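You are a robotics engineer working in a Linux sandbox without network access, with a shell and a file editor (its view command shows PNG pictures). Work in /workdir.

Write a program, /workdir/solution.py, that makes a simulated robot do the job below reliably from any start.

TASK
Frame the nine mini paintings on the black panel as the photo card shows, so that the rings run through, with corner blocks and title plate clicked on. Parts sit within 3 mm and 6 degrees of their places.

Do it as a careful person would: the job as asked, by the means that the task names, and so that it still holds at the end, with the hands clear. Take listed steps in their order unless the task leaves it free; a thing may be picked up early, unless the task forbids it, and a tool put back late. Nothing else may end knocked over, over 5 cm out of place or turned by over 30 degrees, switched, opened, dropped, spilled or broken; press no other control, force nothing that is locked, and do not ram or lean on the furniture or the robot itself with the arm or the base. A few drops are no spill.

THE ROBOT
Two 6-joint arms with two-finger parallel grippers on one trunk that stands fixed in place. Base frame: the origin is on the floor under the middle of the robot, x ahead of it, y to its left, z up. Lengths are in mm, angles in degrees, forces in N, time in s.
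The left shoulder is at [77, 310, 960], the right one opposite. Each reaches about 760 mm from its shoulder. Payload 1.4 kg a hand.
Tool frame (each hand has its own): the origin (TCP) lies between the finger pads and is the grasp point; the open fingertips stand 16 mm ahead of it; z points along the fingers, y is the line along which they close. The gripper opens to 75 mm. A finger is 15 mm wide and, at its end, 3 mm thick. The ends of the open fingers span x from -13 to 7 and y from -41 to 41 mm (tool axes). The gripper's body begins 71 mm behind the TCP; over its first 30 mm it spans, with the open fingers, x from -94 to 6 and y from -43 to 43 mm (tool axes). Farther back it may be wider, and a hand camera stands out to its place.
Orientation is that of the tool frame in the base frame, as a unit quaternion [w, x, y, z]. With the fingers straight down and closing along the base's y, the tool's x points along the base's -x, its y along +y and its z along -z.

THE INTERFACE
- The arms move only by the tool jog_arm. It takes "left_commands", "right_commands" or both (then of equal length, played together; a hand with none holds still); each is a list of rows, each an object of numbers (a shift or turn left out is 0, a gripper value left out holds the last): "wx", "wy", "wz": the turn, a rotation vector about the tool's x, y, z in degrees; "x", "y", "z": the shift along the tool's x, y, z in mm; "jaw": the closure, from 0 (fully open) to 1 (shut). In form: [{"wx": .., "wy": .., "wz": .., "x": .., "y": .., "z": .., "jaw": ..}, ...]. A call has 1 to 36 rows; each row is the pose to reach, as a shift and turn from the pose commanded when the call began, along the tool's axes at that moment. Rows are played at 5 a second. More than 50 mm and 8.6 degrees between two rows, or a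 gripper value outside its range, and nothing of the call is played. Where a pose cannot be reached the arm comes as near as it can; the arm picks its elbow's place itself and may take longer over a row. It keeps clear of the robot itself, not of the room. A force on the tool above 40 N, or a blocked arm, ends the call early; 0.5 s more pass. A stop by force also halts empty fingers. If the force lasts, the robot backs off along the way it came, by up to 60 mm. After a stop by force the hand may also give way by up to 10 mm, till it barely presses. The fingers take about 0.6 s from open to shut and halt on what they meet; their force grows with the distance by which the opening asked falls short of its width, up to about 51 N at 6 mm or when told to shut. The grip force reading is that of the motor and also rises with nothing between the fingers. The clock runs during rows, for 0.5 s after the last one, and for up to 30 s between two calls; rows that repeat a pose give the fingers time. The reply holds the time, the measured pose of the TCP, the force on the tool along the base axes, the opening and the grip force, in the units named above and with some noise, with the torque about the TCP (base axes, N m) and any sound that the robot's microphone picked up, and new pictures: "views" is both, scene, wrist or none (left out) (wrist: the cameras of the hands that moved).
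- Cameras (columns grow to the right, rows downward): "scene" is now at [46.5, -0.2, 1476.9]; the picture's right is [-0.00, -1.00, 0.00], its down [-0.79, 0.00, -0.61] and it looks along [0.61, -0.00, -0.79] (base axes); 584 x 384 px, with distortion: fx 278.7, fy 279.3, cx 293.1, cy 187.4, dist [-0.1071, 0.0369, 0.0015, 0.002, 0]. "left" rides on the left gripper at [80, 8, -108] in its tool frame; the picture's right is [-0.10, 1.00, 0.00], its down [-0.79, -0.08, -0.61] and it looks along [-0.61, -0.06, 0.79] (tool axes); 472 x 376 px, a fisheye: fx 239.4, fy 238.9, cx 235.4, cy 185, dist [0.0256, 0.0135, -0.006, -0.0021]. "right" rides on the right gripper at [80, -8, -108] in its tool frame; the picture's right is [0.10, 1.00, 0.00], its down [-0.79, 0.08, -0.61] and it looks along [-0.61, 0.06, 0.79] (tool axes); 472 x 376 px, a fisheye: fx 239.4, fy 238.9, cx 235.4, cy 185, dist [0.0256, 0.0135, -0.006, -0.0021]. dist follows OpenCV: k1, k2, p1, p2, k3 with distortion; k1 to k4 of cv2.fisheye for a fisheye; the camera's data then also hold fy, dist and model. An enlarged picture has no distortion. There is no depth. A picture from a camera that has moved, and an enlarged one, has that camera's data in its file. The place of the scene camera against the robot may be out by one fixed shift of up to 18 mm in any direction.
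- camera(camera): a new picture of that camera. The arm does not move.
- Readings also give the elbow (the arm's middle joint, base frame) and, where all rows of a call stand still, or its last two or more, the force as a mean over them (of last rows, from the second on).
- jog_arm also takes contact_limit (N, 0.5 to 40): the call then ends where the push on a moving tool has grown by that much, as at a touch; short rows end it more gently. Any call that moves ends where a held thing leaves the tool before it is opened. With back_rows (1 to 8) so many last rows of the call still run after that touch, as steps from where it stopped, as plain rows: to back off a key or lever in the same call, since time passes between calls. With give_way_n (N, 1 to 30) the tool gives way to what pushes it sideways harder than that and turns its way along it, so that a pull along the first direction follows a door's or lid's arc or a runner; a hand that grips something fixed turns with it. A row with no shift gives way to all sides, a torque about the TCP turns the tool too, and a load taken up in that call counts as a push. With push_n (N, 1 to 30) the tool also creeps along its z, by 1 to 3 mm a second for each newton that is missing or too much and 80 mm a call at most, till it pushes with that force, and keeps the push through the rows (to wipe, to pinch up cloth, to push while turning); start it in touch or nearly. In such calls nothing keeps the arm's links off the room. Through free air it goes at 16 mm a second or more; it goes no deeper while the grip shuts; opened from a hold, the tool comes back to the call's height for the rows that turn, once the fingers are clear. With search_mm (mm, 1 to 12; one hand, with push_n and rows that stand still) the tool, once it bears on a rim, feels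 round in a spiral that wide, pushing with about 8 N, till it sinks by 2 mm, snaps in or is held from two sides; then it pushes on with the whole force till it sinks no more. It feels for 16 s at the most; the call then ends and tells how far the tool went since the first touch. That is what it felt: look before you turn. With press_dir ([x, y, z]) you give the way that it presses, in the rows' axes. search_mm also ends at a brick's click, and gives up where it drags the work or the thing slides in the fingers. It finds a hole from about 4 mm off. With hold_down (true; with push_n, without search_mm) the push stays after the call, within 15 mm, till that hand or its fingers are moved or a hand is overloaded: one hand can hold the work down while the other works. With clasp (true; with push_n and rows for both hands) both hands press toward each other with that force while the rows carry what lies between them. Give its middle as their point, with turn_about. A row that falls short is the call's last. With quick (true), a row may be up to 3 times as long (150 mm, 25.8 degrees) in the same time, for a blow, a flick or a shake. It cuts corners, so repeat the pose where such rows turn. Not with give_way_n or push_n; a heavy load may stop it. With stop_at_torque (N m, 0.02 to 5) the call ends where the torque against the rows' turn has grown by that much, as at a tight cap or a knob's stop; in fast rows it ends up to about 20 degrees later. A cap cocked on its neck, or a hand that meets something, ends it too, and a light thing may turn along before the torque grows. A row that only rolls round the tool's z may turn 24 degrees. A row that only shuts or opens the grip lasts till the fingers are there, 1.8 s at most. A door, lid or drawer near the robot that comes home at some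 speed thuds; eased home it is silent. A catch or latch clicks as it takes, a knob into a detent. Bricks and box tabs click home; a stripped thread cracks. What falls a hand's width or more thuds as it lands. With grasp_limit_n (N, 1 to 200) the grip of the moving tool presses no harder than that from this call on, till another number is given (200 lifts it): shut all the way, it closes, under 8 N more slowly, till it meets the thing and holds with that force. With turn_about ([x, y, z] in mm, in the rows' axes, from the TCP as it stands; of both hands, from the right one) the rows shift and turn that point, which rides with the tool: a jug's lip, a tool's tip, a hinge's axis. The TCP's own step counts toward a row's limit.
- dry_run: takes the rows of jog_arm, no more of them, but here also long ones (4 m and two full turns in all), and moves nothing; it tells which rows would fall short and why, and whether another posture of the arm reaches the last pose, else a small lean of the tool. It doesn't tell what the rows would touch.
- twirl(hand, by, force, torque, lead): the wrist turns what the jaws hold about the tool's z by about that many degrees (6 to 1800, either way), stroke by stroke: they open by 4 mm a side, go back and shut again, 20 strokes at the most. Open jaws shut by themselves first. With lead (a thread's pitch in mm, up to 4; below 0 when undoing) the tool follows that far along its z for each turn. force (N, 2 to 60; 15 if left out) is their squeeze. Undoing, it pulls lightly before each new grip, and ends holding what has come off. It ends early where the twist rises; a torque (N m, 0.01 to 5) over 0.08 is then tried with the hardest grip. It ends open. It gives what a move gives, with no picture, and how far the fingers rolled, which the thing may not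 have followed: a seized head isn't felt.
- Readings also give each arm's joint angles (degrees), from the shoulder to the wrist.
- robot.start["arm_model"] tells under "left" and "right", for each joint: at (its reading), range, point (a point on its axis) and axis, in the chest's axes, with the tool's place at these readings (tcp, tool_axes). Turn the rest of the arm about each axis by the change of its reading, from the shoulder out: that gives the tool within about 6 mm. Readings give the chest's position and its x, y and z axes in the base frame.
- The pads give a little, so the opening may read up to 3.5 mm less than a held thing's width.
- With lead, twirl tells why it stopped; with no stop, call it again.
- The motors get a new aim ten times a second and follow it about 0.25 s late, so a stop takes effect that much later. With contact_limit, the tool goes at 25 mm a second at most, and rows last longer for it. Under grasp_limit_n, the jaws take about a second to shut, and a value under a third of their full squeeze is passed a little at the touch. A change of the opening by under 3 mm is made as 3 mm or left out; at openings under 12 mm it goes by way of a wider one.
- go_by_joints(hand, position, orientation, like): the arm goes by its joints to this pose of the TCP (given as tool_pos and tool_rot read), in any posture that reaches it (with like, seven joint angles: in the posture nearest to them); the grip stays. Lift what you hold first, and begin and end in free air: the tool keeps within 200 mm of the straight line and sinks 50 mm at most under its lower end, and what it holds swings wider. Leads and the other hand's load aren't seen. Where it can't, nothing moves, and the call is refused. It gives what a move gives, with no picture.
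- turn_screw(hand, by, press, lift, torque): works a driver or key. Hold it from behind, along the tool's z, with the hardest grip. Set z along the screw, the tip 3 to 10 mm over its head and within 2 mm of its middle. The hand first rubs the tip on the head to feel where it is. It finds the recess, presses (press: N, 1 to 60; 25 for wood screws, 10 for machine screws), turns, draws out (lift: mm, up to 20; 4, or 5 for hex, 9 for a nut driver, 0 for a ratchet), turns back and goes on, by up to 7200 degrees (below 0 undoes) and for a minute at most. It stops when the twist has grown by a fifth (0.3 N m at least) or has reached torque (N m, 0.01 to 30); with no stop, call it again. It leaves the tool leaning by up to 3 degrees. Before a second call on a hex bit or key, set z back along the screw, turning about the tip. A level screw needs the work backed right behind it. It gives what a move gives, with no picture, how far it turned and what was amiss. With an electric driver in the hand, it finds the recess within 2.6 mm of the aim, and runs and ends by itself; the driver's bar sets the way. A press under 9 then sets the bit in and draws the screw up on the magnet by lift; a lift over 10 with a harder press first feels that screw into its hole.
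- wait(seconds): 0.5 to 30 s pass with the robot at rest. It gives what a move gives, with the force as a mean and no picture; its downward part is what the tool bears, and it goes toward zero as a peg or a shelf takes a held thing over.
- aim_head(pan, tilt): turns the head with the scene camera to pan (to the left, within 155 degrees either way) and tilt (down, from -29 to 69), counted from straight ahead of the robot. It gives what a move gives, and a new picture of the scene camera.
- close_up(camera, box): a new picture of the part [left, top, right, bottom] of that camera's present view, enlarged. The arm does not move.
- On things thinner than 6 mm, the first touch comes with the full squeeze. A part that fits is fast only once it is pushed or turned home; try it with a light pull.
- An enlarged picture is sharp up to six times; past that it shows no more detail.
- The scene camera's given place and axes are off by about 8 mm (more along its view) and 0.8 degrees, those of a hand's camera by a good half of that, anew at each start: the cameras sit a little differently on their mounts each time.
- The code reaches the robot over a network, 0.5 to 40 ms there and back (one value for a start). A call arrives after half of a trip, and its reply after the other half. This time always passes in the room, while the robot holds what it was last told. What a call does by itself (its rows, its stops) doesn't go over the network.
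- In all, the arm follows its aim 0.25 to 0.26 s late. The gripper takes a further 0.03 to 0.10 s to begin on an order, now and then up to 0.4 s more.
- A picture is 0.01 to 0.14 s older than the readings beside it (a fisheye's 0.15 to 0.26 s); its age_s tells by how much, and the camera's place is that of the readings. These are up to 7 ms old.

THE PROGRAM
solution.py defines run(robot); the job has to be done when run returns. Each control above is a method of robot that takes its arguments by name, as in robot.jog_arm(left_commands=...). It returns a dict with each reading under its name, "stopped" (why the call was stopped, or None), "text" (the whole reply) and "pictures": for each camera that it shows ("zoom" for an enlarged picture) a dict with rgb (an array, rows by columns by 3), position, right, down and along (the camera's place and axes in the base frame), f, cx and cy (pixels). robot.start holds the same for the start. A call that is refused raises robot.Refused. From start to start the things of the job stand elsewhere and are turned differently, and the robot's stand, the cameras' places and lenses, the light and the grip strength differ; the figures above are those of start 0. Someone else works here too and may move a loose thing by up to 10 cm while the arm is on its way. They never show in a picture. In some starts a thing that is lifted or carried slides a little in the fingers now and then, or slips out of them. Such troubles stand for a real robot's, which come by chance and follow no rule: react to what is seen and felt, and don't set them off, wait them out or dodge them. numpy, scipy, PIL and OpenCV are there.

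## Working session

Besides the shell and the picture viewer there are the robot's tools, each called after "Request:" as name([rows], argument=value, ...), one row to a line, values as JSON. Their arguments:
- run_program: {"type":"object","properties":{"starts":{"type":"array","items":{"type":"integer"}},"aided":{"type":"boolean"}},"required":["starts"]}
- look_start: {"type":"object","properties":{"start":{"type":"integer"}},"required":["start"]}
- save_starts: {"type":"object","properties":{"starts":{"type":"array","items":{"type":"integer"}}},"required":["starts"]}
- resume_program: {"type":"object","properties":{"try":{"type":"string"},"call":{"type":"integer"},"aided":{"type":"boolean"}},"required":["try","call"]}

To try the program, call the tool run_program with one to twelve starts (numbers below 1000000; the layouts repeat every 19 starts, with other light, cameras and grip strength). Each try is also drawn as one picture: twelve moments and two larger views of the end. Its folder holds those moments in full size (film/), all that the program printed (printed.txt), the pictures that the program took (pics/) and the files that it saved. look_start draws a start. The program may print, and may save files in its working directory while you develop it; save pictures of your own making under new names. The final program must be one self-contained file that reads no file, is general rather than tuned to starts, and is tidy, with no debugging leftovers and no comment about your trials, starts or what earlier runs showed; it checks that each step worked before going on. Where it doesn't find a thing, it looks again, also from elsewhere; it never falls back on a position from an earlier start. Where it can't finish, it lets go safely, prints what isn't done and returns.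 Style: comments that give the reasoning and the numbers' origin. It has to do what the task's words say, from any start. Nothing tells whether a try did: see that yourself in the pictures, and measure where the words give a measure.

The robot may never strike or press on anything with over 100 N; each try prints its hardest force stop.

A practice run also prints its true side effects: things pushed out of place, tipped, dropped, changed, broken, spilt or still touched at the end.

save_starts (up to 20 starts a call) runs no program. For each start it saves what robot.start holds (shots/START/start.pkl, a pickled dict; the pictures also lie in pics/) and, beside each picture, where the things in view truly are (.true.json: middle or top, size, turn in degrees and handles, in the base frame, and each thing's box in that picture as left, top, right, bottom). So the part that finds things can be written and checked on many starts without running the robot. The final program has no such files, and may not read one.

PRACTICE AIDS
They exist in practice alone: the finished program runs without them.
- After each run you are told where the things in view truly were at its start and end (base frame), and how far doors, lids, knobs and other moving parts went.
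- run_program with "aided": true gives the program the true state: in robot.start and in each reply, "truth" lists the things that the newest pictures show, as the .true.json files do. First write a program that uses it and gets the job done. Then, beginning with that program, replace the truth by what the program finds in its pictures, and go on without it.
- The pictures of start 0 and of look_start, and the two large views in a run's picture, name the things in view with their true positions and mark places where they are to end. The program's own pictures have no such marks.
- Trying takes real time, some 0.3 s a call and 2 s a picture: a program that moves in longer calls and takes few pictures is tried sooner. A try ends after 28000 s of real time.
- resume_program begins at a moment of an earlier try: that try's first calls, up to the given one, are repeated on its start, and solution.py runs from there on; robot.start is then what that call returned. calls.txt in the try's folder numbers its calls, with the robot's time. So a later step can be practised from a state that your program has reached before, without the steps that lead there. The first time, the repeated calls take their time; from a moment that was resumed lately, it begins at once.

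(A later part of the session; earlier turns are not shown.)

```bash
cd /workdir && cat src/60_hands.py
```

```text
# ----------------------------------------------------------------------------
# The work of one hand. It looks before and after each step.
# ----------------------------------------------------------------------------

CRUISE = 64.0   # over the table: 17 mm above the tallest thing, and no hard fall for a part that slips
# The shut fingers with their tips at the origin, in all the ways in which they can press on it.
PRESSES = np.array([turn(z=yaw) @ turn(y=180 - lean) @ turn(x=tilt) @ shift(1, 0, -FINGER_TIP)
                    for yaw in range(0, 360, 15) for lean in range(-25, 26, 5) for tilt in (-12, 0, 12)])


class Trouble(Exception):
    """A step has not worked. The table is looked over and the work is planned anew."""


def upright(position, yaw=0.0):
    """The tool with its fingers down and its camera facing along `yaw`."""
    return shift(*position) @ turn(z=yaw) @ turn(y=180)


def fit_load(view, shape, hold, others, loyalty):
    """A held part's fit. The fingers hold its sides; along them it may have slid or swung.

    The farther it is to have gone, the better it has to fit, and by `loyalty` at the least.
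    """
    pivot = np.array([0, 0, FINGER_TIP - 6])
    moves = np.array(list(itertools.product(np.arange(-9, 9.1, 0.75), [0], np.arange(-6, 6.1, 0.75))))

    def doubt(move, swing):
        return 0.004 * ((move ** 2).sum(axis=-1) + (swing / 1.5) ** 2)

    def merit(fit):
        motion = fit.pose @ inverse(hold)
        return fit.support - doubt(transform(motion, pivot) - pivot, rotation_vector(motion)[1])

    kept = refine(shape, hold, view, [0.003] * 6, others, (3,), pivot)
    fits = [refine(shape, hold, view, [1.5, 0.4, 1.5, 0.3, 1.5, 0.3], others, (6, 3, 3), pivot)]
    for swing in range(-8, 9, 4) if kept.support < 0.8 or not loyalty else ():
        frame = turn_about((0, swing, 0), pivot) @ hold
        scores = moved_scores(view, shape, frame, moves, others, 2) - doubt(moves, swing)
        for _ in range(1 if swing else 3):
            move = moves[scores.argmax()]
            scores[np.linalg.norm(moves - move, axis=1) < 2] = -1
            fits.append(refine(shape, shift(*move) @ frame, view, [2.5, 0.4, 2.5, 0.3, 2.5, 0.3], others, (5, 3, 3), pivot, hold))
    best = max(fits, key=merit)
    return best if merit(best) > kept.support + loyalty else kept


class Hand:
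    # How far a thing may be from where it was last seen: three shifts, three turns.
    PANEL_DOUBT = np.array([0.7, 0.7, 0.05, 0.02, 0.02, 0.2])
    PART_DOUBT = np.array([3.0, 3.0, 0.5, 0.3, 0.3, 3.0])
    LEANING_DOUBT = np.array([3.0, 3.0, 2.5, 4.0, 4.0, 3.0])
    MOST_PRESSES = 4

    def __init__(self, robot, name):
        self.arm, self.side = Arm(robot, name), 1 if name == 'left' else -1
        self.bench, self.parked, self.ready = None, False, False

    # Getting about.

    def travel(self, tool, opening=None):
        arm, self.parked = self.arm, False
        points = arm.points(max(arm.opening, opening or 0))
        arm.settle()
        rows = arm.route(tool, points, self.bench.level + CRUISE if self.bench else 0)
        if self.bench:
            card, frame = self.bench.stand
            for retreat in (60, 120, 200):
                swept = transform(inverse(frame) @ shift(*arm.errors[10:13]) @ np.array(rows), points)
                gaps = card.distance(swept.reshape(-1, 3), 60.0).reshape(len(rows), -1).min(axis=1)
                if gaps.min() > min(25, gaps[0] - 3, gaps[-1] - 3):
                    break
                rows = arm.route(tool, points, self.bench.level + CRUISE, retreat)
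        self.check(arm.jog(rows, opening))

    def move(self, tool, **options):
        self.check(self.arm.move(tool, **options))

    def check(self, went_through):
        if not went_through:
            raise Trouble(self.arm.reply['stopped'])

    def park(self):
        """Beside the trunk, where the hand hides nothing from the head and is out of the other's way."""
        if not self.parked:
            self.travel(upright(self.arm.base + (70, 260 * self.side, 0), 75 * self.side))
            self.parked = True

    def above(self, tool, gap, opening=None):
        """The pose raised till the hand and its load are `gap` above all that is near them."""
        points = np.vstack([self.arm.points(opening), self.arm.points(0)])
        lack = gap - self.bench.terrain().gap(transform(tool, points), round(gap * 0.8))
        return shift(z=max(lack, 0)) @ tool

    def lower(self, tool, limit=8):
        """Goes down gently. Tells by how much it falls short. Friction can feign a touch, so it tries again."""
        for _ in range(3):
            before = self.arm.tool()
            arrived = self.arm.move(tool, step=5, contact_limit=limit)
            short = self.arm.tool()[2, 3] - tool[2, 3]
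            if arrived or short < 2 or apart(before, self.arm.tool())[0] < 1:
                break
        return short

    # Looking.

    def locate(self, view, shape, guesses, others):
        """Where a thing is, of which `guesses` hold likely poses and their doubts; None if it is not there.

        What differs from the expected is shared out between the thing's pose and the
        arm's errors, so that the hand is then right against the thing.
        """
        tool = self.arm.tool()
        tcp, lever, best = tool[:3, 3], np.eye(6), (0.0,)
        for wide in (False, True):
            for frame, doubt in guesses:
                lever[:3, 3:] = np.radians(np.cross(np.eye(3), tcp - frame[:3, 3])).T
                own = lever @ np.diag(doubt ** 2) @ lever.T
                spread = np.sqrt(self.arm.spread() ** 2 + np.diag(own))
                starts = [frame]
                if wide:
                    distance = length(frame[:3, 3] - view.camera[:3, 3])
                    angle = min(math.degrees(3 * spread[:3].max() / distance) + spread[3:5].max(), 12)
                    starts = slide_guesses(shape, frame, view, others, angle, rolls=np.array([-1.3, 0, 1.3]) * spread[5],
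                                           scales=1 + np.array([-1.5, 0, 1.5]) * spread[2] / distance)
                for start in starts:
                    fit = refine(shape, start, view, 3 * spread, others, pivot=tcp, prior=frame)
                    seen = frame @ inverse(fit.pose) @ tool
                    # A fit is the less likely the farther it strays, and the freer it was to do so.
                    score = fit.support - 0.004 * ((twist_between(tool, seen) / spread) ** 2).sum() - 0.01 * doubt[3]
                    best = max(best, (score, frame, seen, fit.covariance, own), key=lambda item: item[0])
            if best[0] > 0.68:
                break
        if best[0] < 0.42:
            return None
        _, frame, seen, covariance, own = best
        twist = -own @ self.arm.learn(seen, covariance + own)
        return shift(*twist[:3]) @ turn_about(twist[3:], tcp) @ frame

    def picture_of(self, points, border=12):
        return self.arm.close_up(transform(inverse(self.arm.tool()), points), border)

    def find_part(self, part):
        """Finds a loose part. Tells whether it is the way round that the plan took it to be."""
        bench = self.bench
        view = self.arm.view(self.picture_of(transform(part.pose, part.shape.corners), 30))
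        ground, guesses = bench.terrain(part), []
        for frame in [ground.rest(part.kind, part.pose, margin) for margin in (0, -3, 3)]:
            if all(max(apart(frame, other)) > 0.5 for other, _ in guesses):
                flat = min(abs(frame[2, 2] - lying[2, 2]) for lying in part.kind.lyings) < 1e-4
                guesses.append((frame, self.PART_DOUBT if flat else self.LEANING_DOUBT))
        if np.ptp(ground.at(transform(part.pose, part.kind.skin), 3)) > 0.5:
            guesses.append((part.pose, self.LEANING_DOUBT))
        found = self.locate(view, part.shape, guesses, bench.things(part))
        if found is None:
            bench.misses.append((part.kind, part.middle()))
            part.unseen = False
            raise Trouble(f'the {part} is not where it was')
        part.pose = found
        return bench.identify(view, part)

    def find_panel(self, picture, *left_out):
        bench = self.bench
        others = [(part.shape, part.pose) for part in bench.loose() + list(left_out)] + bench.fixtures()[1:]
        found = self.locate(self.arm.view(picture, load=True), bench.assembly(*left_out),
                            [(bench.panel, self.PANEL_DOUBT)], others)
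        if found is None:
            raise Trouble('the panel is not where it was')
        bench.move_panel(found)

    def find_load(self, picture, known=True):
        """How the part sits in the fingers.

        Once that is known, only a clearly better fit changes it: the edges of the
        things behind the part would otherwise draw it away bit by bit.
        """
        arm, part = self.arm, self.arm.load
        others = [(shape, inverse(arm.tool()) @ frame) for shape, frame in self.bench.things()]
        fit = fit_load(View(picture, arm.mount, arm.screens()), part.shape, arm.hold, others, 0.08 * known)
        if fit.support < 0.3:
            raise Trouble(f'the {part} is not seen in the fingers')
        arm.hold = fit.pose

    def get_bearings(self):
        """Finds the camera's place on the hand, and the arm's errors from two views of the panel."""
        arm, middle = self.arm, self.bench.panel[:3, 3]
        fits = []
        for yaw in (20, 45, 0):  # facing outward, the black fingers are seen against something light
            self.travel(upright((370, arm.base[1] + 30 * self.side, self.bench.level + 160), yaw * self.side), FULL_OPENING)
            fits.append(arm.find_fingers())
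            if fits[-1].support > 0.8:
                break
        arm.mount = inverse(max(fits, key=lambda fit: fit.support).pose) @ arm.mount
        for bearing, height in ((55, 135), (5, 100)):
            yaw = heading(middle - arm.base) - self.side * (bearing - 35)
            place = middle + rotation((0, 0, yaw)) @ (-150, 0, height)
            place -= unit((place - arm.base) * (1, 1, 0)) * max(0, length((place - arm.base)[:2]) - 440)
            self.travel(upright(place, heading(middle - place)))
            self.find_panel(self.picture_of(transform(self.bench.panel, PANEL.solids[0].corners), 25))
        self.ready = True

    def survey(self, target):
        """The table round a target from 380 mm away, in the upper half of the picture, where the fingers are not."""
        arm, bench = self.arm, self.bench
        tools = np.array([shift(*target) @ turn(z=heading(target - arm.base) + yaw) @ turn(y=180 - lean)
                          @ shift(40, 0, -275) for yaw in (-30, 0, 30) for lean in range(0, 41, 10)])
        self.travel(tools[strain(arm, tools).argmin()], FULL_OPENING)
        picture = stitched([arm.close_up(transform(arm.mount, rectangle(80, 80, 100, (x, -45))), 0) for x in (-38, 38)])
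        known = [solid.moved(shift(*-target) @ frame, solid.weight) for shape, frame in bench.things()
                 if shape is not bench.stand[0] for solid in shape.solids]
        self.locate(arm.view(picture), Shape(*known), [(shift(*target), self.PANEL_DOUBT)], ())
        return Survey(arm.view(picture), bench.bare_places())

    # Taking and letting go.

    def approach(self, place, opening, look):
        """Brings the fingers down to the pose that place() gives, unless a look on the way says no."""
        self.travel(self.above(place(), 18, opening), opening)
        if not look():
            return False
        for _ in range(4):
            self.move(self.above(place(), 5, opening), step=12)
            if not look():
                return False
            miss = twist_between(self.arm.tool(), place())
            if length(miss[:2]) < 2 and length(miss[3:]) < 2:
                break
        if length(miss[:2]) > 5 or length(miss[3:]) > 6:
            raise Trouble('the hand does not get to its place')
        for _ in range(3):  # the joints' friction leaves the hand up to 4 mm too high or too low
            short = self.lower(place())
            if abs(short) < 1.5:
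                break
        if short > 3.5:
            self.arm.move(shift(z=25) @ self.arm.tool(), step=8)
            raise Trouble('the fingers came down on something')
        return True

    def shut(self, width, squeeze):
        """The pads give, so the opening may read up to 3.5 mm under the width."""
        self.arm.grip(0, 3, grasp_limit_n=squeeze)
        if not -4 < self.arm.opening - width < 2.5:
            self.release()
            raise Trouble('the fingers did not close on the part')

    def look_for_holes(self, rail, tool):
        """A rail on its side shows which side its holes are on only to a camera that faces it."""
        tools = np.array([shift(z=45) @ turn_about((0, 0, yaw), tool[:3, 3]) @ tool for yaw in (-90, -70, -50, 50, 70, 90)])
        self.travel(self.above(tools[(strain(self.arm, tools) + (0, 1, 3, 3, 1, 0)).argmin()], 30, 60), 60)
        return self.find_part(rail)

    def pick(self, part, grasp):
        """Takes a part up. Tells whether it did: one that is not the way round it seemed needs a new plan."""
        arm, ground = self.arm, self.bench.terrain(part)
        spare = next((spare for spare in (24, 18, 13, 9) if clear_of(ground, part.pose @ grasp.frame, grasp.width + spare, 3)), 7)
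        opening = min(grasp.width + spare, FULL_OPENING)

        def place():
            tool = part.pose @ grasp.frame
            return shift(z=np.clip(1 - ground.gap(transform(tool, hand_points(round(opening))[0])), 0, 3)) @ tool

        if part.kind is RAIL and abs(part.pose[2, 2]) < 0.7 and not self.look_for_holes(part, place()):
            return False
        if not self.approach(place, opening, lambda: self.find_part(part)):
            return False
        self.shut(grasp.width, part.kind.squeeze)
        # The closing fingers square the part to themselves and centre it.
        hold = inverse(arm.tool()) @ part.pose
        hold = turn_about(turn_onto(hold[:3, :3] @ grasp.frame[:3, 1], Y_AXIS), Z_AXIS * FINGER_TIP) @ hold
        arm.load, arm.hold = part, shift(y=-transform(hold, grasp.frame[:3, 3])[1]) @ hold
        part.grip, part.looks = (arm, grasp), 0
        if self.bench.on_panel(part):
            self.try_pull(part)
        self.move(self.above(arm.tool(), 18), step=12)
        self.find_load(arm.close_up(transform(arm.hold, part.shape.corners), 20), known=False)
        return True

    def try_pull(self, part):
        """Tries a gripped part with a light pull. If it is fast, the panel rises with it and is set down again."""
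        arm, bench, start = self.arm, self.bench, self.arm.tool()
        self.move(shift(z=15) @ start, step=5)
        view = arm.view(self.picture_of_seat(part.kind, part.pose, arm.tool() @ arm.hold), load=True)
        stayed, risen = (refine(bench.assembly(), frame, view, [2, 2, 2, 1.5, 1.5, 1], pivot=part.middle()).support
                         for frame in (bench.panel, arm.tool() @ inverse(start) @ bench.panel))
        # At rest, a part and the joints' friction read as under 2 N; the panel adds up to 5 N.
        if arm.force[2] < -3.3 or risen > max(stayed, 0.45):
            self.lower(start)
            self.release()
            bench.fasten(part)
            raise Trouble(f'the {part} is fast on the panel after all')

    def check_load(self):
        """Strikes a part that has slipped out of the fingers off the list, to be looked for anew."""
        part = self.arm.load
        if part and self.arm.grip(None) is not None and self.arm.opening < part.grip[1].width - 6:
            self.bench.parts.remove(part)
            self.arm.load = None

    def release(self, away=Z_AXIS):
        """Opens by 3.5 mm a side, which is clear of the neighbours, and draws the fingers off."""
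        arm = self.arm
        if arm.load:
            arm.load.pose, arm.load.grip, arm.load = arm.tool() @ arm.hold, None, None
        arm.grip(min(arm.opening + 7, FULL_OPENING), 3)
        arm.move(shift(*22 * away) @ arm.tool(), step=8)

    def set_down(self, goal, rest):
        arm, part = self.arm, self.arm.load
        self.travel(self.above(goal @ inverse(arm.hold), 12))
        with contextlib.suppress(Trouble):  # the touch tells enough where the picture does not
            self.find_load(arm.close_up(transform(arm.hold, part.shape.corners), 20))
        if self.lower(shift(z=-3) @ goal @ inverse(arm.hold)) > 9:
            raise Trouble(f'something lies where the {part} was to go')
        self.release(-arm.tool()[:3, 2] if apart(goal, rest)[1] > 1 else Z_AXIS)
        part.pose = rest

    # Seating.

    def picture_of_seat(self, kind, seat, frame):
        """A picture of a part at `frame`, with 35 mm of the panel round its seat."""
        around = rectangle(kind.size[0] + 70, kind.size[1] + 70, 0)
        return self.picture_of(np.vstack([transform(seat, around), transform(frame, kind.shape.corners)]))

    def look_at_seat(self, goal):
        """Where the held part's holes are against its seat, from one picture of both."""
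        arm, kind = self.arm, self.arm.load.kind
        picture = self.picture_of_seat(kind, self.bench.panel @ goal, arm.tool() @ arm.hold)
        self.find_load(picture)
        self.find_panel(picture)
        return transform(inverse(self.bench.panel @ goal) @ arm.tool() @ arm.hold, ENTRIES[kind])

    def aim(self, goal, offset):
        """The tool pose that puts the held part at this offset from its seat."""
        return self.bench.panel @ goal @ shift(*offset) @ inverse(self.arm.hold)

    def line_up(self, goal, offset):
        """Brings the held part 3 mm over its pegs, whose chamfers take up about 1.5 mm of error."""
        kind = self.arm.load.kind
        for _ in range(5):
            self.move(self.aim(goal, offset + (kind.entry + 3) * Z_AXIS), step=12)
            miss = self.look_at_seat(goal) - ENTRIES[kind] - offset
            error = np.linalg.norm(miss[:, :2], axis=1).max()
            if error < 1.1 and np.ptp(miss[:, 2]) < 1.5:
                break
        if error > 3.5:
            raise Trouble(f'the {self.arm.load} cannot be brought over its seat')

    def next_offset(self, goal, misses):
        """Where to try next, after the part has stood on its pegs at these offsets.

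        There its height is known. If it was seen at another, it is likely to be off along
        the line of sight, which is also the way in which one picture is least sure.
        """
        eye = (inverse(self.bench.panel @ goal) @ self.arm.tool() @ self.arm.mount)[:3, 3]
        likely = eye / length(eye) * np.clip(np.mean(misses, axis=0)[2] - self.arm.load.kind.entry, -3, 3)
        steps = np.array(list(itertools.product(np.arange(-5, 5.1, 0.5), np.arange(-5, 5.1, 0.5), [0])))
        tried = np.linalg.norm((likely + steps[:, None] - misses)[..., :2], axis=2).min(axis=1) < 1.8
        costs = np.linalg.norm(steps, axis=1) + 0.7 * np.abs(steps @ unit(np.cross(Z_AXIS, eye))) + 100 * tried
        return likely + steps[costs.argmin()]

    def seat(self, seat, goal):
        arm, part, kind = self.arm, self.arm.load, self.arm.load.kind
        # A corner block has only half a millimetre between the rails' ends: it comes in from outside.
        outward = 4 * np.sign(goal[:3, 3]) @ goal[:3, :3] * (kind is CORNER)
        snaps, offset, misses, drop = arm.snaps, np.zeros(3), [], -1.0
        self.travel(self.above(self.aim(goal, outward), 18))
        self.look_at_seat(goal)
        if kind is CORNER:
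            self.move(self.aim(goal, outward + (kind.entry + 5) * Z_AXIS), step=8)
            self.look_at_seat(goal)
            # The fingertips come down on the rails first, and the block falls the rest of the way.
            drop = max(0.0, -self.bench.terrain().gap(transform(self.aim(goal, offset), hand_points(34)[0])))
            if drop > kind.entry - 4:
                raise Trouble(f'the {part} is held too deep to get onto its peg')
        while True:
            self.line_up(goal, offset)
            self.lower(self.aim(goal, offset + drop * Z_AXIS))
            holes = self.look_at_seat(goal) - ENTRIES[kind]
            # A gentle descent ends about 2 mm short. The limit is halfway from there to the pegs' tops.
            if arm.snaps > snaps or holes[:, 2].max() - offset[2] < (drop + 2.5 + kind.entry) / 2:
                break
            misses.append(holes.mean(axis=0))
            offset = self.next_offset(goal, misses)
            self.move(shift(z=12) @ arm.tool(), step=4)
            if len(misses) == 5:
                raise Trouble(f'the {part} does not go onto its seat')
        self.release()
        part.seat, part.pose, part.clicked = seat, self.bench.panel @ goal, arm.snaps > snaps
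        self.confirm(part)

    def confirm(self, part):
        """Makes sure of a seated part under the hand. One that does not sit right counts as loose again."""
        part.looks += 1
        if not part.clicked and self.sits(part) and part.kind.clicks:
            self.press(part)
            # What gives no click stands on the tips of its pegs, which hardly shows from above.
            if not part.clicked and part.presses < self.MOST_PRESSES:
                print(f'No click from the {part}: it is seated anew.')
                part.seat, part.pose = None, shift(z=part.kind.entry) @ part.pose
                self.arm.note_failure()
        part.home = part.seat is not None

    def sits(self, part):
        """Whether a part is down on its seat, and the right way round."""
        bench, kind = self.bench, part.kind
        picture = self.picture_of_seat(kind, part.pose, part.pose)
        self.find_panel(picture, part)
        seat, view = part.pose, self.arm.view(picture)
        fits = [refine(kind.shape, shift(z=height) @ seat, view, [1.5, 1.5, 5, 2, 2, 2], bench.things(part), (5, 3, 3), prior=seat)
                for height in (0, kind.entry / 2, kind.entry)]
        fit = max(fits, key=lambda fit: fit.support + 0.05 * (fit is fits[0]))
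        if fit.support < 0.35:
            bench.parts.remove(part)
            raise Trouble(f'the {part} is not on its seat')
        holes = transform(inverse(seat) @ fit.pose, ENTRIES[kind]) - ENTRIES[kind]
        # A press would tip over a part that is not on its pegs, so before one the fit has to be good.
        doubtful = kind.clicks and fit.support < 0.48
        # The limit is halfway up the pegs, from the 1 mm that a click takes.
        if doubtful or holes[:, 2].max() > (1 + kind.entry) / 2 or np.abs(holes[:, :2]).max() > 3:
            part.seat, part.pose = None, fit.pose
        elif not bench.identify(view, part):
            part.seat = None
        return part.seat is not None

    def press(self, part):
        """Presses a part home with the shut fingertips till it clicks.

        The wrist gives way by some 5 degrees for each N m, so the tips are set as
        nearly under it as the arm's reach allows.
        """
        arm, snaps = self.arm, self.arm.snaps

        def tools(height):
            return shift(*transform(part.pose, 2 * part.kind.middle) + height * Z_AXIS) @ PRESSES

        posture, tips = Posture(arm.base, tools(0)), tools(0)[:, :3] @ (0, 0, FINGER_TIP, 1)
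        levers = (np.linalg.norm((tips - posture.wrist)[:, :2], axis=1)
                  + np.abs(np.linalg.norm((tips - arm.base)[:, :2], axis=1) - SHOULDER_OFFSET - posture.radius))
        costs = strain(arm, tools(0)) + levers / 30 + angles_to(tools(0), arm.tool()) / 120
        best = (costs + 100 * ~clear_of(self.bench.terrain(), tools(5), 0, 3)).argmin()
        self.travel(tools(16)[best], 0)
        self.find_panel(self.picture_of_seat(part.kind, part.pose, part.pose))
        self.move(tools(7)[best], step=5)
        arm.push_down(30 if part.presses else 28, 10)  # push fits are said to take up to about 25 N
        arm.move(shift(z=28) @ arm.tool(), step=7)
        part.clicked, part.presses = arm.snaps > snaps, part.presses + 1

    # Moving things along the table.

    def nudge(self, part, grasp, rest, stroke, press):
        arm = self.arm
        if self.approach(lambda: part.pose @ grasp.frame, 0, lambda: self.find_part(part)):
            arm.failures.append(arm.tool())  # if the part has to be nudged from here again, this way has failed
            start = shift(z=-press) @ arm.command
            went = arm.jog(arm.line(arm.command, start, 5) + arm.line(start, shift(*stroke) @ start, 6))
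            arm.jog(arm.line(arm.command, shift(z=30) @ arm.reading, 8))
            part.pose = rest
            self.check(went)

    def slide_panel(self, station, frame, grasp):
        """Draws the panel along by the pad at `frame`."""
        arm, bench = self.arm, self.bench

        def look():
            self.find_panel(self.picture_of(transform(bench.panel @ frame, rectangle(150, 150, 0))))
            return True

        self.approach(lambda: bench.panel @ frame @ grasp.frame, grasp.width + 12, look)
        self.shut(grasp.width, 40)
        hold = inverse(arm.tool()) @ bench.panel
        end = arm.as_read(station @ inverse(hold))
        try:
            # The panel takes about 9 N, under which the soft wrist trails by 45 mm and 10
            # degrees. So the command is moved on by what is missing, and up or down so as not to press.
            for target in arm.line(arm.reading, end, 15) + [end] * 4:
                missing = twist_between(arm.reading, target)
                missing[2] = np.clip(arm.force[2] / 4, -3, 3)
                if length(missing[:2]) > 3:
                    self.check(arm.jog(arm.line(arm.command, nudged(arm.command, missing), 6)))
                if apart(arm.command, arm.reading)[0] > 90:
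                    raise Trouble('the panel does not slide')
        finally:
            arm.jog(arm.line(arm.command, arm.reading, 10))
            moved = arm.tool() @ hold
            bench.move_panel(shift(*moved[:2, 3], bench.panel[2, 3]) @ turn(z=heading(moved[:3, 0])))
            self.release()
```

```bash
cd /workdir && cat src/70_job.py; cat dev/dbg.py; ls runs/039_start96 | head -40
```

```text
# ----------------------------------------------------------------------------
# The job.
# ----------------------------------------------------------------------------

class Job:
    MOST_STEPS = 75         # the 18 parts take up to 30; the rest is for what goes wrong
    MOST_SLIDES = 6
    MOST_SEARCHES = 5
    MOST_NUDGES = 16        # a part takes one or two
    # Where the hands look for what the head does not see: mm from the table's edge and from the robot's middle.
    SEARCHED = [(depth, side * width) for side in (1, -1) for depth, width in ((130, 450), (400, 450), (400, 150), (130, 150))]

    def __init__(self, robot):
        self.robot, self.head = robot, Head(robot)
        self.hands = [Hand(robot, name) for name in ('left', 'right')]
        self.arms = [hand.arm for hand in self.hands]
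        self.bench, self.active = None, self.hands[0]
        self.stale = False      # things may have moved since the head last looked
        self.returning = False  # the panel is to go back to where it lay
        self.slides = self.searches = self.nudges = 0
        self.lost = 0           # how many parts the last search has left missing

    def hand_of(self, arm):
        """That arm's hand, with the other out of its way."""
        self.park(arm)
        self.active = self.hands[self.arms.index(arm)]
        return self.active

    def park(self, but=None):
        for hand in self.hands:
            if hand.arm is not but and not hand.parked:
                self.active = hand
                hand.park()

    def put_away(self, hand):
        """Sets down what a hand still holds: it is not to be carried off the table."""
        hand.check_load()
        part = hand.arm.load
        if part:
            step = Planner(self.bench, self.arms, self.station()[1]).staged(part)
            self.hand_of(hand.arm).set_down(*((step.goal, step.rest) if step.arm else (part.pose, part.pose)))

    def look_over(self, least):
        self.put_away(self.active)
        self.park()
        self.bench.review(self.head.survey(self.bench.level), least)
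        self.stale, self.lost = False, min(self.lost, self.bench.missing())

    def search(self):
        """Glare or the card can hide a part from the head, but hardly from the hands' cameras as well."""
        bench = self.bench
        self.searches += 1
        for depth, y in self.SEARCHED:
            if bench.missing():
                target = transform(bench.edge, (depth, y - bench.edge[1, 3], 0))
                for part in bench.find_parts(self.hand_of(self.arms[y < 0]).survey(target)):
                    part.unseen = True
        self.lost = bench.missing()

    def carry_out(self, step):
        hand, part = self.hand_of(step.arm), step.part
        if step.push:
            self.stale, self.nudges = True, self.nudges + 1
            hand.nudge(part, step.grasp, step.rest, *step.push)
        elif hand.pick(part, step.grasp):
            if step.seat is None:
                hand.set_down(step.goal, step.rest)
                self.stale = apart(step.goal, step.rest)[1] > 1  # where it has tipped to is not sure
            else:
                hand.seat(step.seat, step.goal)

    def revisit(self, part):
        """Takes a hand to a seated part that is in doubt."""
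        costs, _, frame = min(Planner(self.bench, self.arms).seating(part.kind, part.seat), key=lambda way: way[0].min())
        part.home = costs.min() == np.inf
        if not part.home:
            arm, index = np.unravel_index(costs.argmin(), costs.shape)
            hand, grasp = self.hand_of(self.arms[arm]), GRASPS[part.kind][index]
            hand.travel(hand.above(self.bench.panel @ frame @ grasp.frame, 14, grasp.width + 15), grasp.width + 15)
            hand.confirm(part)

    def slide_panel(self, station):
        """By the pad nearest to a line through the panel's middle, so that it does not swing."""
        bench, terrain = self.bench, self.bench.terrain()
        way, best = unit((station - bench.panel)[:3, 3]), (np.inf,)
        self.slides, self.stale = self.slides + 1, True
        grasps = [Grasp(turn(z=yaw) @ pinch(-3, 4, -6.5, lean), 41.4, lean) for yaw in range(0, 360, 90) for lean in LEANS]
        for pad, seat in enumerate(PAINTING.seats):  # a painting on a pad leaves the fingers no room
            lever = transform(bench.panel, seat[:3, 3] + (0, 16, 0)) - bench.panel[:3, 3]
            costs = (grasp_costs(self.arms, terrain, bench.panel @ seat, grasps)
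                     + [strain(arm, station @ seat @ np.array([grasp.frame for grasp in grasps])) for arm in self.arms]
                     + abs(np.cross(lever, way)[2]) / 15 - (lever @ way) / 100)
            arm, index = np.unravel_index(costs.argmin(), costs.shape)
            best = min(best, (costs.min(), self.arms[arm], pad, grasps[index]), key=lambda item: item[0])
        if best[0] < np.inf:
            _, arm, pad, grasp = best
            if bench.origin is None:
                bench.origin, bench.handle = bench.panel, pad
            self.hand_of(arm).slide_panel(station, PAINTING.seats[pad], grasp)

    def station(self):
        """Where the panel has yet to go, and the room that it sweeps on the way there."""
        place = self.bench.own_place() if self.returning else self.bench.work_place()
        return (None, None) if place is None or self.slides >= self.MOST_SLIDES else (place, self.bench.sweep(place))

    def advance(self):
        """Does the next thing that needs doing. Tells whether there was one."""
        bench = self.bench
        for hand in self.hands:
            if not hand.ready:
                self.hand_of(hand.arm).get_bearings()
                return True
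        if bench.missing() > self.lost and self.searches < self.MOST_SEARCHES:
            self.search()
            return True
        station, sweep = self.station()
        planner = Planner(bench, self.arms, sweep)

        def seats_on_the_way(part):  # the pads stay bare till the panel has been slid by one of them
            return [] if sweep and part.kind is PAINTING else bench.open_seats(part)

        def nudging(parts):
            return planner.next_nudge(parts) if self.nudges < self.MOST_NUDGES else None

        def clearing(parts):
            return planner.next_step(parts, seats_on_the_way, aside=True) or nudging(parts)

        step = clearing(bench.strays())
        for part in bench.parts:
            if not step and part.seat is not None and not part.home:
                self.revisit(part)
                return True
        if sweep and not step:
            # Once the panel is drawn in, its near rim is by the table's edge, where a part that
            # slips would fall to the floor. So that rim is filled first.
            step = planner.next_step(bench.loose(), bench.near_seats, limit=3 * REGRIP)
            in_the_way = [part for part in bench.loose() if not bench.on_panel(part)
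                          and sweep.distance(transform(part.pose, part.kind.skin)).min() < 2]
            if not step and not in_the_way:
                self.slide_panel(station)
                return True
            step = step or clearing(in_the_way)
        wanted = [part for part in bench.loose() if bench.open_seats(part)]
        step = step or planner.next_step(wanted, bench.open_seats) or nudging(wanted)
        if step:
            self.carry_out(step)
        return bool(step)

    def undone(self):
        notes = []
        for kind in KINDS:
            home = [part for part in self.bench.parts if part.kind is kind and part.home]
            if len(home) < len(kind.seats):
                notes.append(f'{len(kind.seats) - len(home)} x {kind.name} not in place')
            notes += [f'no click heard from a {part}' for part in home if kind.clicks and not part.clicked]
            notes += [f'the {part} is fast the wrong way round' for part in home
                      if kind.same == 360 and apart(part.pose, self.bench.panel @ kind.seats[part.seat])[1] > 90]
        return notes + ['the panel is not back in its place'] * (self.bench.displacement() > 50)

    def work(self):
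        """Works till a fresh look from the head shows nothing more to do."""
        idle, long_shots, self.slides = 0, 3, 0
        for _ in range(self.MOST_STEPS):
            try:
                if idle == 2 and long_shots:  # all else is done, so a faint fit is worth a look and a new search
                    long_shots, self.lost = long_shots - 1, 0
                    self.look_over(Bench.POSSIBLE)
                elif self.stale or idle:
                    self.look_over(Bench.LIKELY)
                idle = 0 if self.advance() else idle + 1
            except (Trouble, self.robot.Refused) as trouble:
                print(f'Looking again: {trouble}')
                self.active.arm.note_failure()
                self.stale, idle = True, 0
            if idle > 2 or (idle > 1 and not self.bench.missing()):
                break

    def assemble(self):
        """The panel is drawn within reach, filled but for one pad, and pushed back by that pad."""
        bench = self.bench
        self.work()
        if bench.handle is not None:
            bench.handle, self.returning = None, len(bench.loose()) + bench.missing() == 1
            self.work()
        if self.returning and bench.loose():  # it is better out of its place than unfinished
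            self.returning = False
            self.work()

    def clear_hands(self):
        """Puts back what is still held, and parks."""
        for hand in self.hands:
            try:
                self.put_away(hand)
            except (Trouble, self.robot.Refused):
                hand.release()
            with contextlib.suppress(Trouble, self.robot.Refused):
                hand.park()

    def run(self):
        self.clear_hands()
        self.bench = self.head.first_look()
        if self.bench is None:
            print('Not done: the panel or the photo card is nowhere to be seen.')
            return
        for hand in self.hands:
            hand.bench = self.bench
        try:
            self.assemble()
        finally:
            self.clear_hands()
        print('Not done: ' + '; '.join(self.undone()) if self.undone() else 'Done: all parts are in place.')


def run(robot):
    Job(robot).run()
"""debug wrapper: traces and overlays; solution.py = exec of src + this"""
import os,traceback
np.set_printoptions(suppress=True,linewidth=250,precision=1)
_LOG=[]; _OUT=open('trace.txt','w'); _N=[0]; _T0=time.time()
STD=('clock','left_','right_','left j','right j','chest','head pan')
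def _say(*a): print('%4d %5.0f'%(len(_LOG),_CLK[0]),*a,file=_OUT,flush=True)
_CLK=[0]
def _draw(view,items,others=()):
    im=np.ascontiguousarray(view.image[:,:,::-1].astype(np.uint8))
    for shape,frame in items:
        e=Edges(view,shape,frame,[o for o in others if o[1] is not frame],spacing=7)
        for p,r in zip(e.pixels,e.rim):
            cv2.circle(im,tuple(int(v) for v in np.round(p*16)),14,(0,255,0) if r else (255,0,255),-1,cv2.LINE_AA,4)
    return im
class Rec:
    def __init__(s,robot): s._r=robot; s.start=robot.start; s.Refused=robot.Refused
    def __getattr__(s,n):
        def f(**k):
            r=getattr(s._r,n)(**k); _CLK[0]=r.get('clock',_CLK[0])
            _LOG.append(dict(name=n,args=k,reply={a:b for a,b in r.items() if a!='pictures'}))
            for p in r.get('pictures',{}).values(): p['call']=len(_LOG)
            if n in('jog_arm','wait'):
                ex=[l[:200] for l in r['text'].split('\n') if l and not l.startswith(STD)]
                if ex: _say('   !',ex)
            return r
        return f
_FITS=[]; _refine=refine
def refine(shape,frame,view,spread,others=(),*a,**k):
    f=_refine(shape,frame,view,spread,others,*a,**k); _FITS.append((f,shape,view,others)); return f
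_vinit=View.__init__
def _vi(s,picture,*a,**k): _vinit(s,picture,*a,**k); s.picture=picture
View.__init__=_vi
_CASES=[]
def _wrap(cls,name,before=None,after=None):
    old=getattr(cls,name)
    def f(s,*a,**k):
        c=before(s,*a,**k) if before else None
        r=None
        try: r=old(s,*a,**k); return r
        finally:
            if after: after(s,c,r,*a,**k)
    setattr(cls,name,f)
def _best(tag,near=None):
    if not _FITS: return ''
    f,shape,view,others=max(_FITS,key=lambda x:x[0].support) if near is None else min(_FITS,key=lambda x:sum(apart(x[0].pose,near)))
    os.makedirs('ov',exist_ok=True)
    cv2.imwrite('ov/%04d_%s.jpg'%(view.picture.get('call',0),tag),_draw(view,[(shape,f.pose)],others))
    _CASES.append(dict(tag=tag,call=view.picture.get('call',0),pic={k:(cv2.imencode('.png',v)[1] if k=='rgb' else v) for k,v in view.picture.items()},camera=view.camera,pose=f.pose,support=f.support,screens=view.screens if False else None,opening=_LOG and {h:[e for e in _LOG if 'left_grip_width' in e['reply']][-1]['reply'][h+'_grip_width'] for h in('left','right')}))
    return 's%.2f n%d/%d'%(f.support,f.count,len(_FITS))
def _clr(*a,**k): _FITS.clear()
def _tag(shape): return next((k.name[:4] for k in KINDS if k.shape is shape),'panel')
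def _b_loc(s,view,shape,frames,*a): _FITS.clear(); return None,s.arm.tool(),frames[0][0]
_SEEN=[]
def _a_loc(s,c,r,view,shape,frames,*a):
    if r is not None: _SEEN.append(dict(call=len(_LOG),arm=s.arm.name,tag=_tag(shape),reading=s.arm.reading,tool=s.arm.tool(),before=c[1],thing=r,mount=s.arm.mount,load=bool(s.arm.load)))
    _say('  loc',_tag(shape),_best(_tag(shape)),'NONE' if r is None else 'arm %s thing %s'%(twist_between(c[1],s.arm.tool()),twist_between(c[2],r)))
_wrap(Hand,'locate',_b_loc,_a_loc)
def _b_ld(s,p,**k): _FITS.clear(); return s.arm.hold
_wrap(Hand,'find_load',_b_ld,lambda s,c,r,p,**k:_say('  load',_best('hold'+_tag(s.arm.load.shape),s.arm.hold),twist_between(c,s.arm.hold),'w',s.arm.opening))
_wrap(Hand,'look_at_seat',None,lambda s,c,r,g:r is not None and _say('   seat',twist_between(np.eye(4),inverse(s.bench.panel@g)@s.arm.tool()@s.arm.hold),'zmax %.1f'%r[:,2].max()))
def _a_sits(s,c,r,p):
    _FITS[:]=[f for f in _FITS if f[1] is p.shape]
    _say('  SITS',p,r,_best('insp'+_tag(p.shape)),*['%.2f%s'%(f[0].support,twist_between(p.pose,f[0].pose)) for f in _FITS[:3]])
_wrap(Hand,'sits',None,_a_sits)
_wrap(Hand,'press',None,lambda s,c,r,p:_say('  PRESS',p,p.clicked))
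_wrap(Hand,'slide_panel',lambda s,st,*a:_say('SLIDE',s.arm.name,s.bench.panel[:3,3],'to',st[:3,3]))
_wrap(Job,'revisit',lambda s,p:_say('REVISIT',p,p.seat))
_wrap(Bench,'identify',None,lambda s,c,r,v,p:r or _say('  identify changed',p))
_wrap(Bench,'holes_show',None,lambda s,c,r,v,p,f:r and r>-.25 and _say('  holes %.2f'%r))
_HOME=[]
def _a_home(s,c,r,sv,p,fit):
    _HOME.append('%s%d:%.2f/%.1f/%.1f%s'%(p.kind.name[:2],p.seat,s.score(sv,p.kind,fit),*apart(fit.pose,p.pose),'' if r else '!!'))
_wrap(Bench,'seems_home',None,_a_home)
_wrap(Bench,'review',None,lambda s,c,r,sv,*a:(_HOME and _say('  home',*_HOME),_HOME.clear()))
_tinit=Trouble.__init__
def _ti(s,*a): _tinit(s,*a); _say('TROUBLE',*a)
Trouble.__init__=_ti
_wrap(Hand,'lower',None,lambda s,c,r,*a,**k:_say('  lower short',r if r is None else round(r,1),'F',s.arm.force))
_wrap(Hand,'shut',None,lambda s,c,r,w,q:_say('  shut',w,s.arm.opening))
_wrap(Arm,'find_fingers',_clr,lambda s,c,r:_say('mount',s.name,_best('mount'),twist_between(s.mount,inverse(r.pose)@s.mount)))
def _b_step(s,st): _say('STEP',st.part,st.part.pose[:3,3],st.arm.name,'cost %.1f lean %d seat'%(st.cost,st.grasp.lean),st.seat,st.push or st.goal[:3,3],'real %.0f'%(time.time()-_T0))
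_wrap(Job,'carry_out',_b_step)
_SURVEYS=[]
def _b_sv(s,survey,*a,**k):
    v=survey.view; _dump(_JOB[-1],s)
    pickle.dump(dict(pic=dict(v.picture,rgb=cv2.imencode('.png',v.picture['rgb'])[1]),camera=v.camera,opening=_JOB[-1].active.arm.opening,screens=[(p,m) for _,p,m in v.screens],state=_STATES.pop()),open('sv_%04d.pkl'%len(_LOG),'wb'))
def _a_sv(s,c,r,survey,*a,**k):
    os.makedirs('ov',exist_ok=True); th=s.things(); im=_draw(survey.view,th,th); cv2.imwrite('ov/%04d_survey.jpg'%len(_LOG),im[0:600,60:1620] if im.shape[1]>1500 else im); _FITS.clear()
    _say('survey',len(s.parts),'new',[str(p) for p in r or []] if len(r or [])<6 else len(r),'panel',s.panel[:3,3],round(heading(s.panel[:3,0]),1),'edge',s.edge[:3,3])
_wrap(Bench,'find_parts',_b_sv,_a_sv)
_run=run
def run(robot):
    try: _run(Rec(robot))
    except Exception: _say(traceback.format_exc()); raise
    finally:
        pickle.dump(dict(log=_LOG,cases=_CASES,seen=_SEEN),open('log.pkl','wb')); _say('END real %.0f'%(time.time()-_T0))
def _a_pull(s,c,r,p): _say('  PULL',p,'F',s.arm._f,*['%.2f'%f[0].support for f in _FITS[:2]])
_wrap(Hand,'try_pull',_clr,_a_pull)
_wrap(Arm,'close_up',None,lambda s,c,r,*a,**k:setattr(s,'_f',s.force))
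_STATES=[]
def _dump(j,b=None):
    b=b or j.bench
    _STATES.append(dict(call=len(_LOG),panel=b.panel,edge=b.edge,boards=list(b.boards),level=b.level,span=list(b.span),sides=b.sides,origin=b.origin,handle=b.handle,
        stand=(b.stand[0].solids[0].rings,b.stand[1]),misses=[(k.name,p) for k,p in b.misses],card=b.card.__dict__,
        parts=[dict(kind=p.kind.name,**{k:v for k,v in p.__dict__.items() if k not in('kind','shape','grip')}) for p in b.parts],
        arms=[dict(errors=a.errors.copy(),failures=list(a.failures),mount=a.mount,base=a.base) for a in j.arms]))
    pickle.dump(_STATES,open('states.pkl','wb'))
_pinit=Planner.__init__
_JOB=[]
_wrap(Job,'run',lambda s:_JOB.append(s))
def _pi(s,*a,**k):
    if _JOB and (not _STATES or _STATES[-1]['call']!=len(_LOG)): _dump(_JOB[-1])
    _pinit(s,*a,**k)
Planner.__init__=_pi
calls.txt
film
film.png
log.pkl
ov
pics
printed.txt
solution.py
states.pkl
sv_0011.pkl
sv_0148.pkl
sv_0153.pkl
sv_0158.pkl
sv_0163.pkl
sv_0168.pkl
sv_0174.pkl
sv_0179.pkl
sv_0184.pkl
sv_0189.pkl
trace.txt
tumbled.pkl
```

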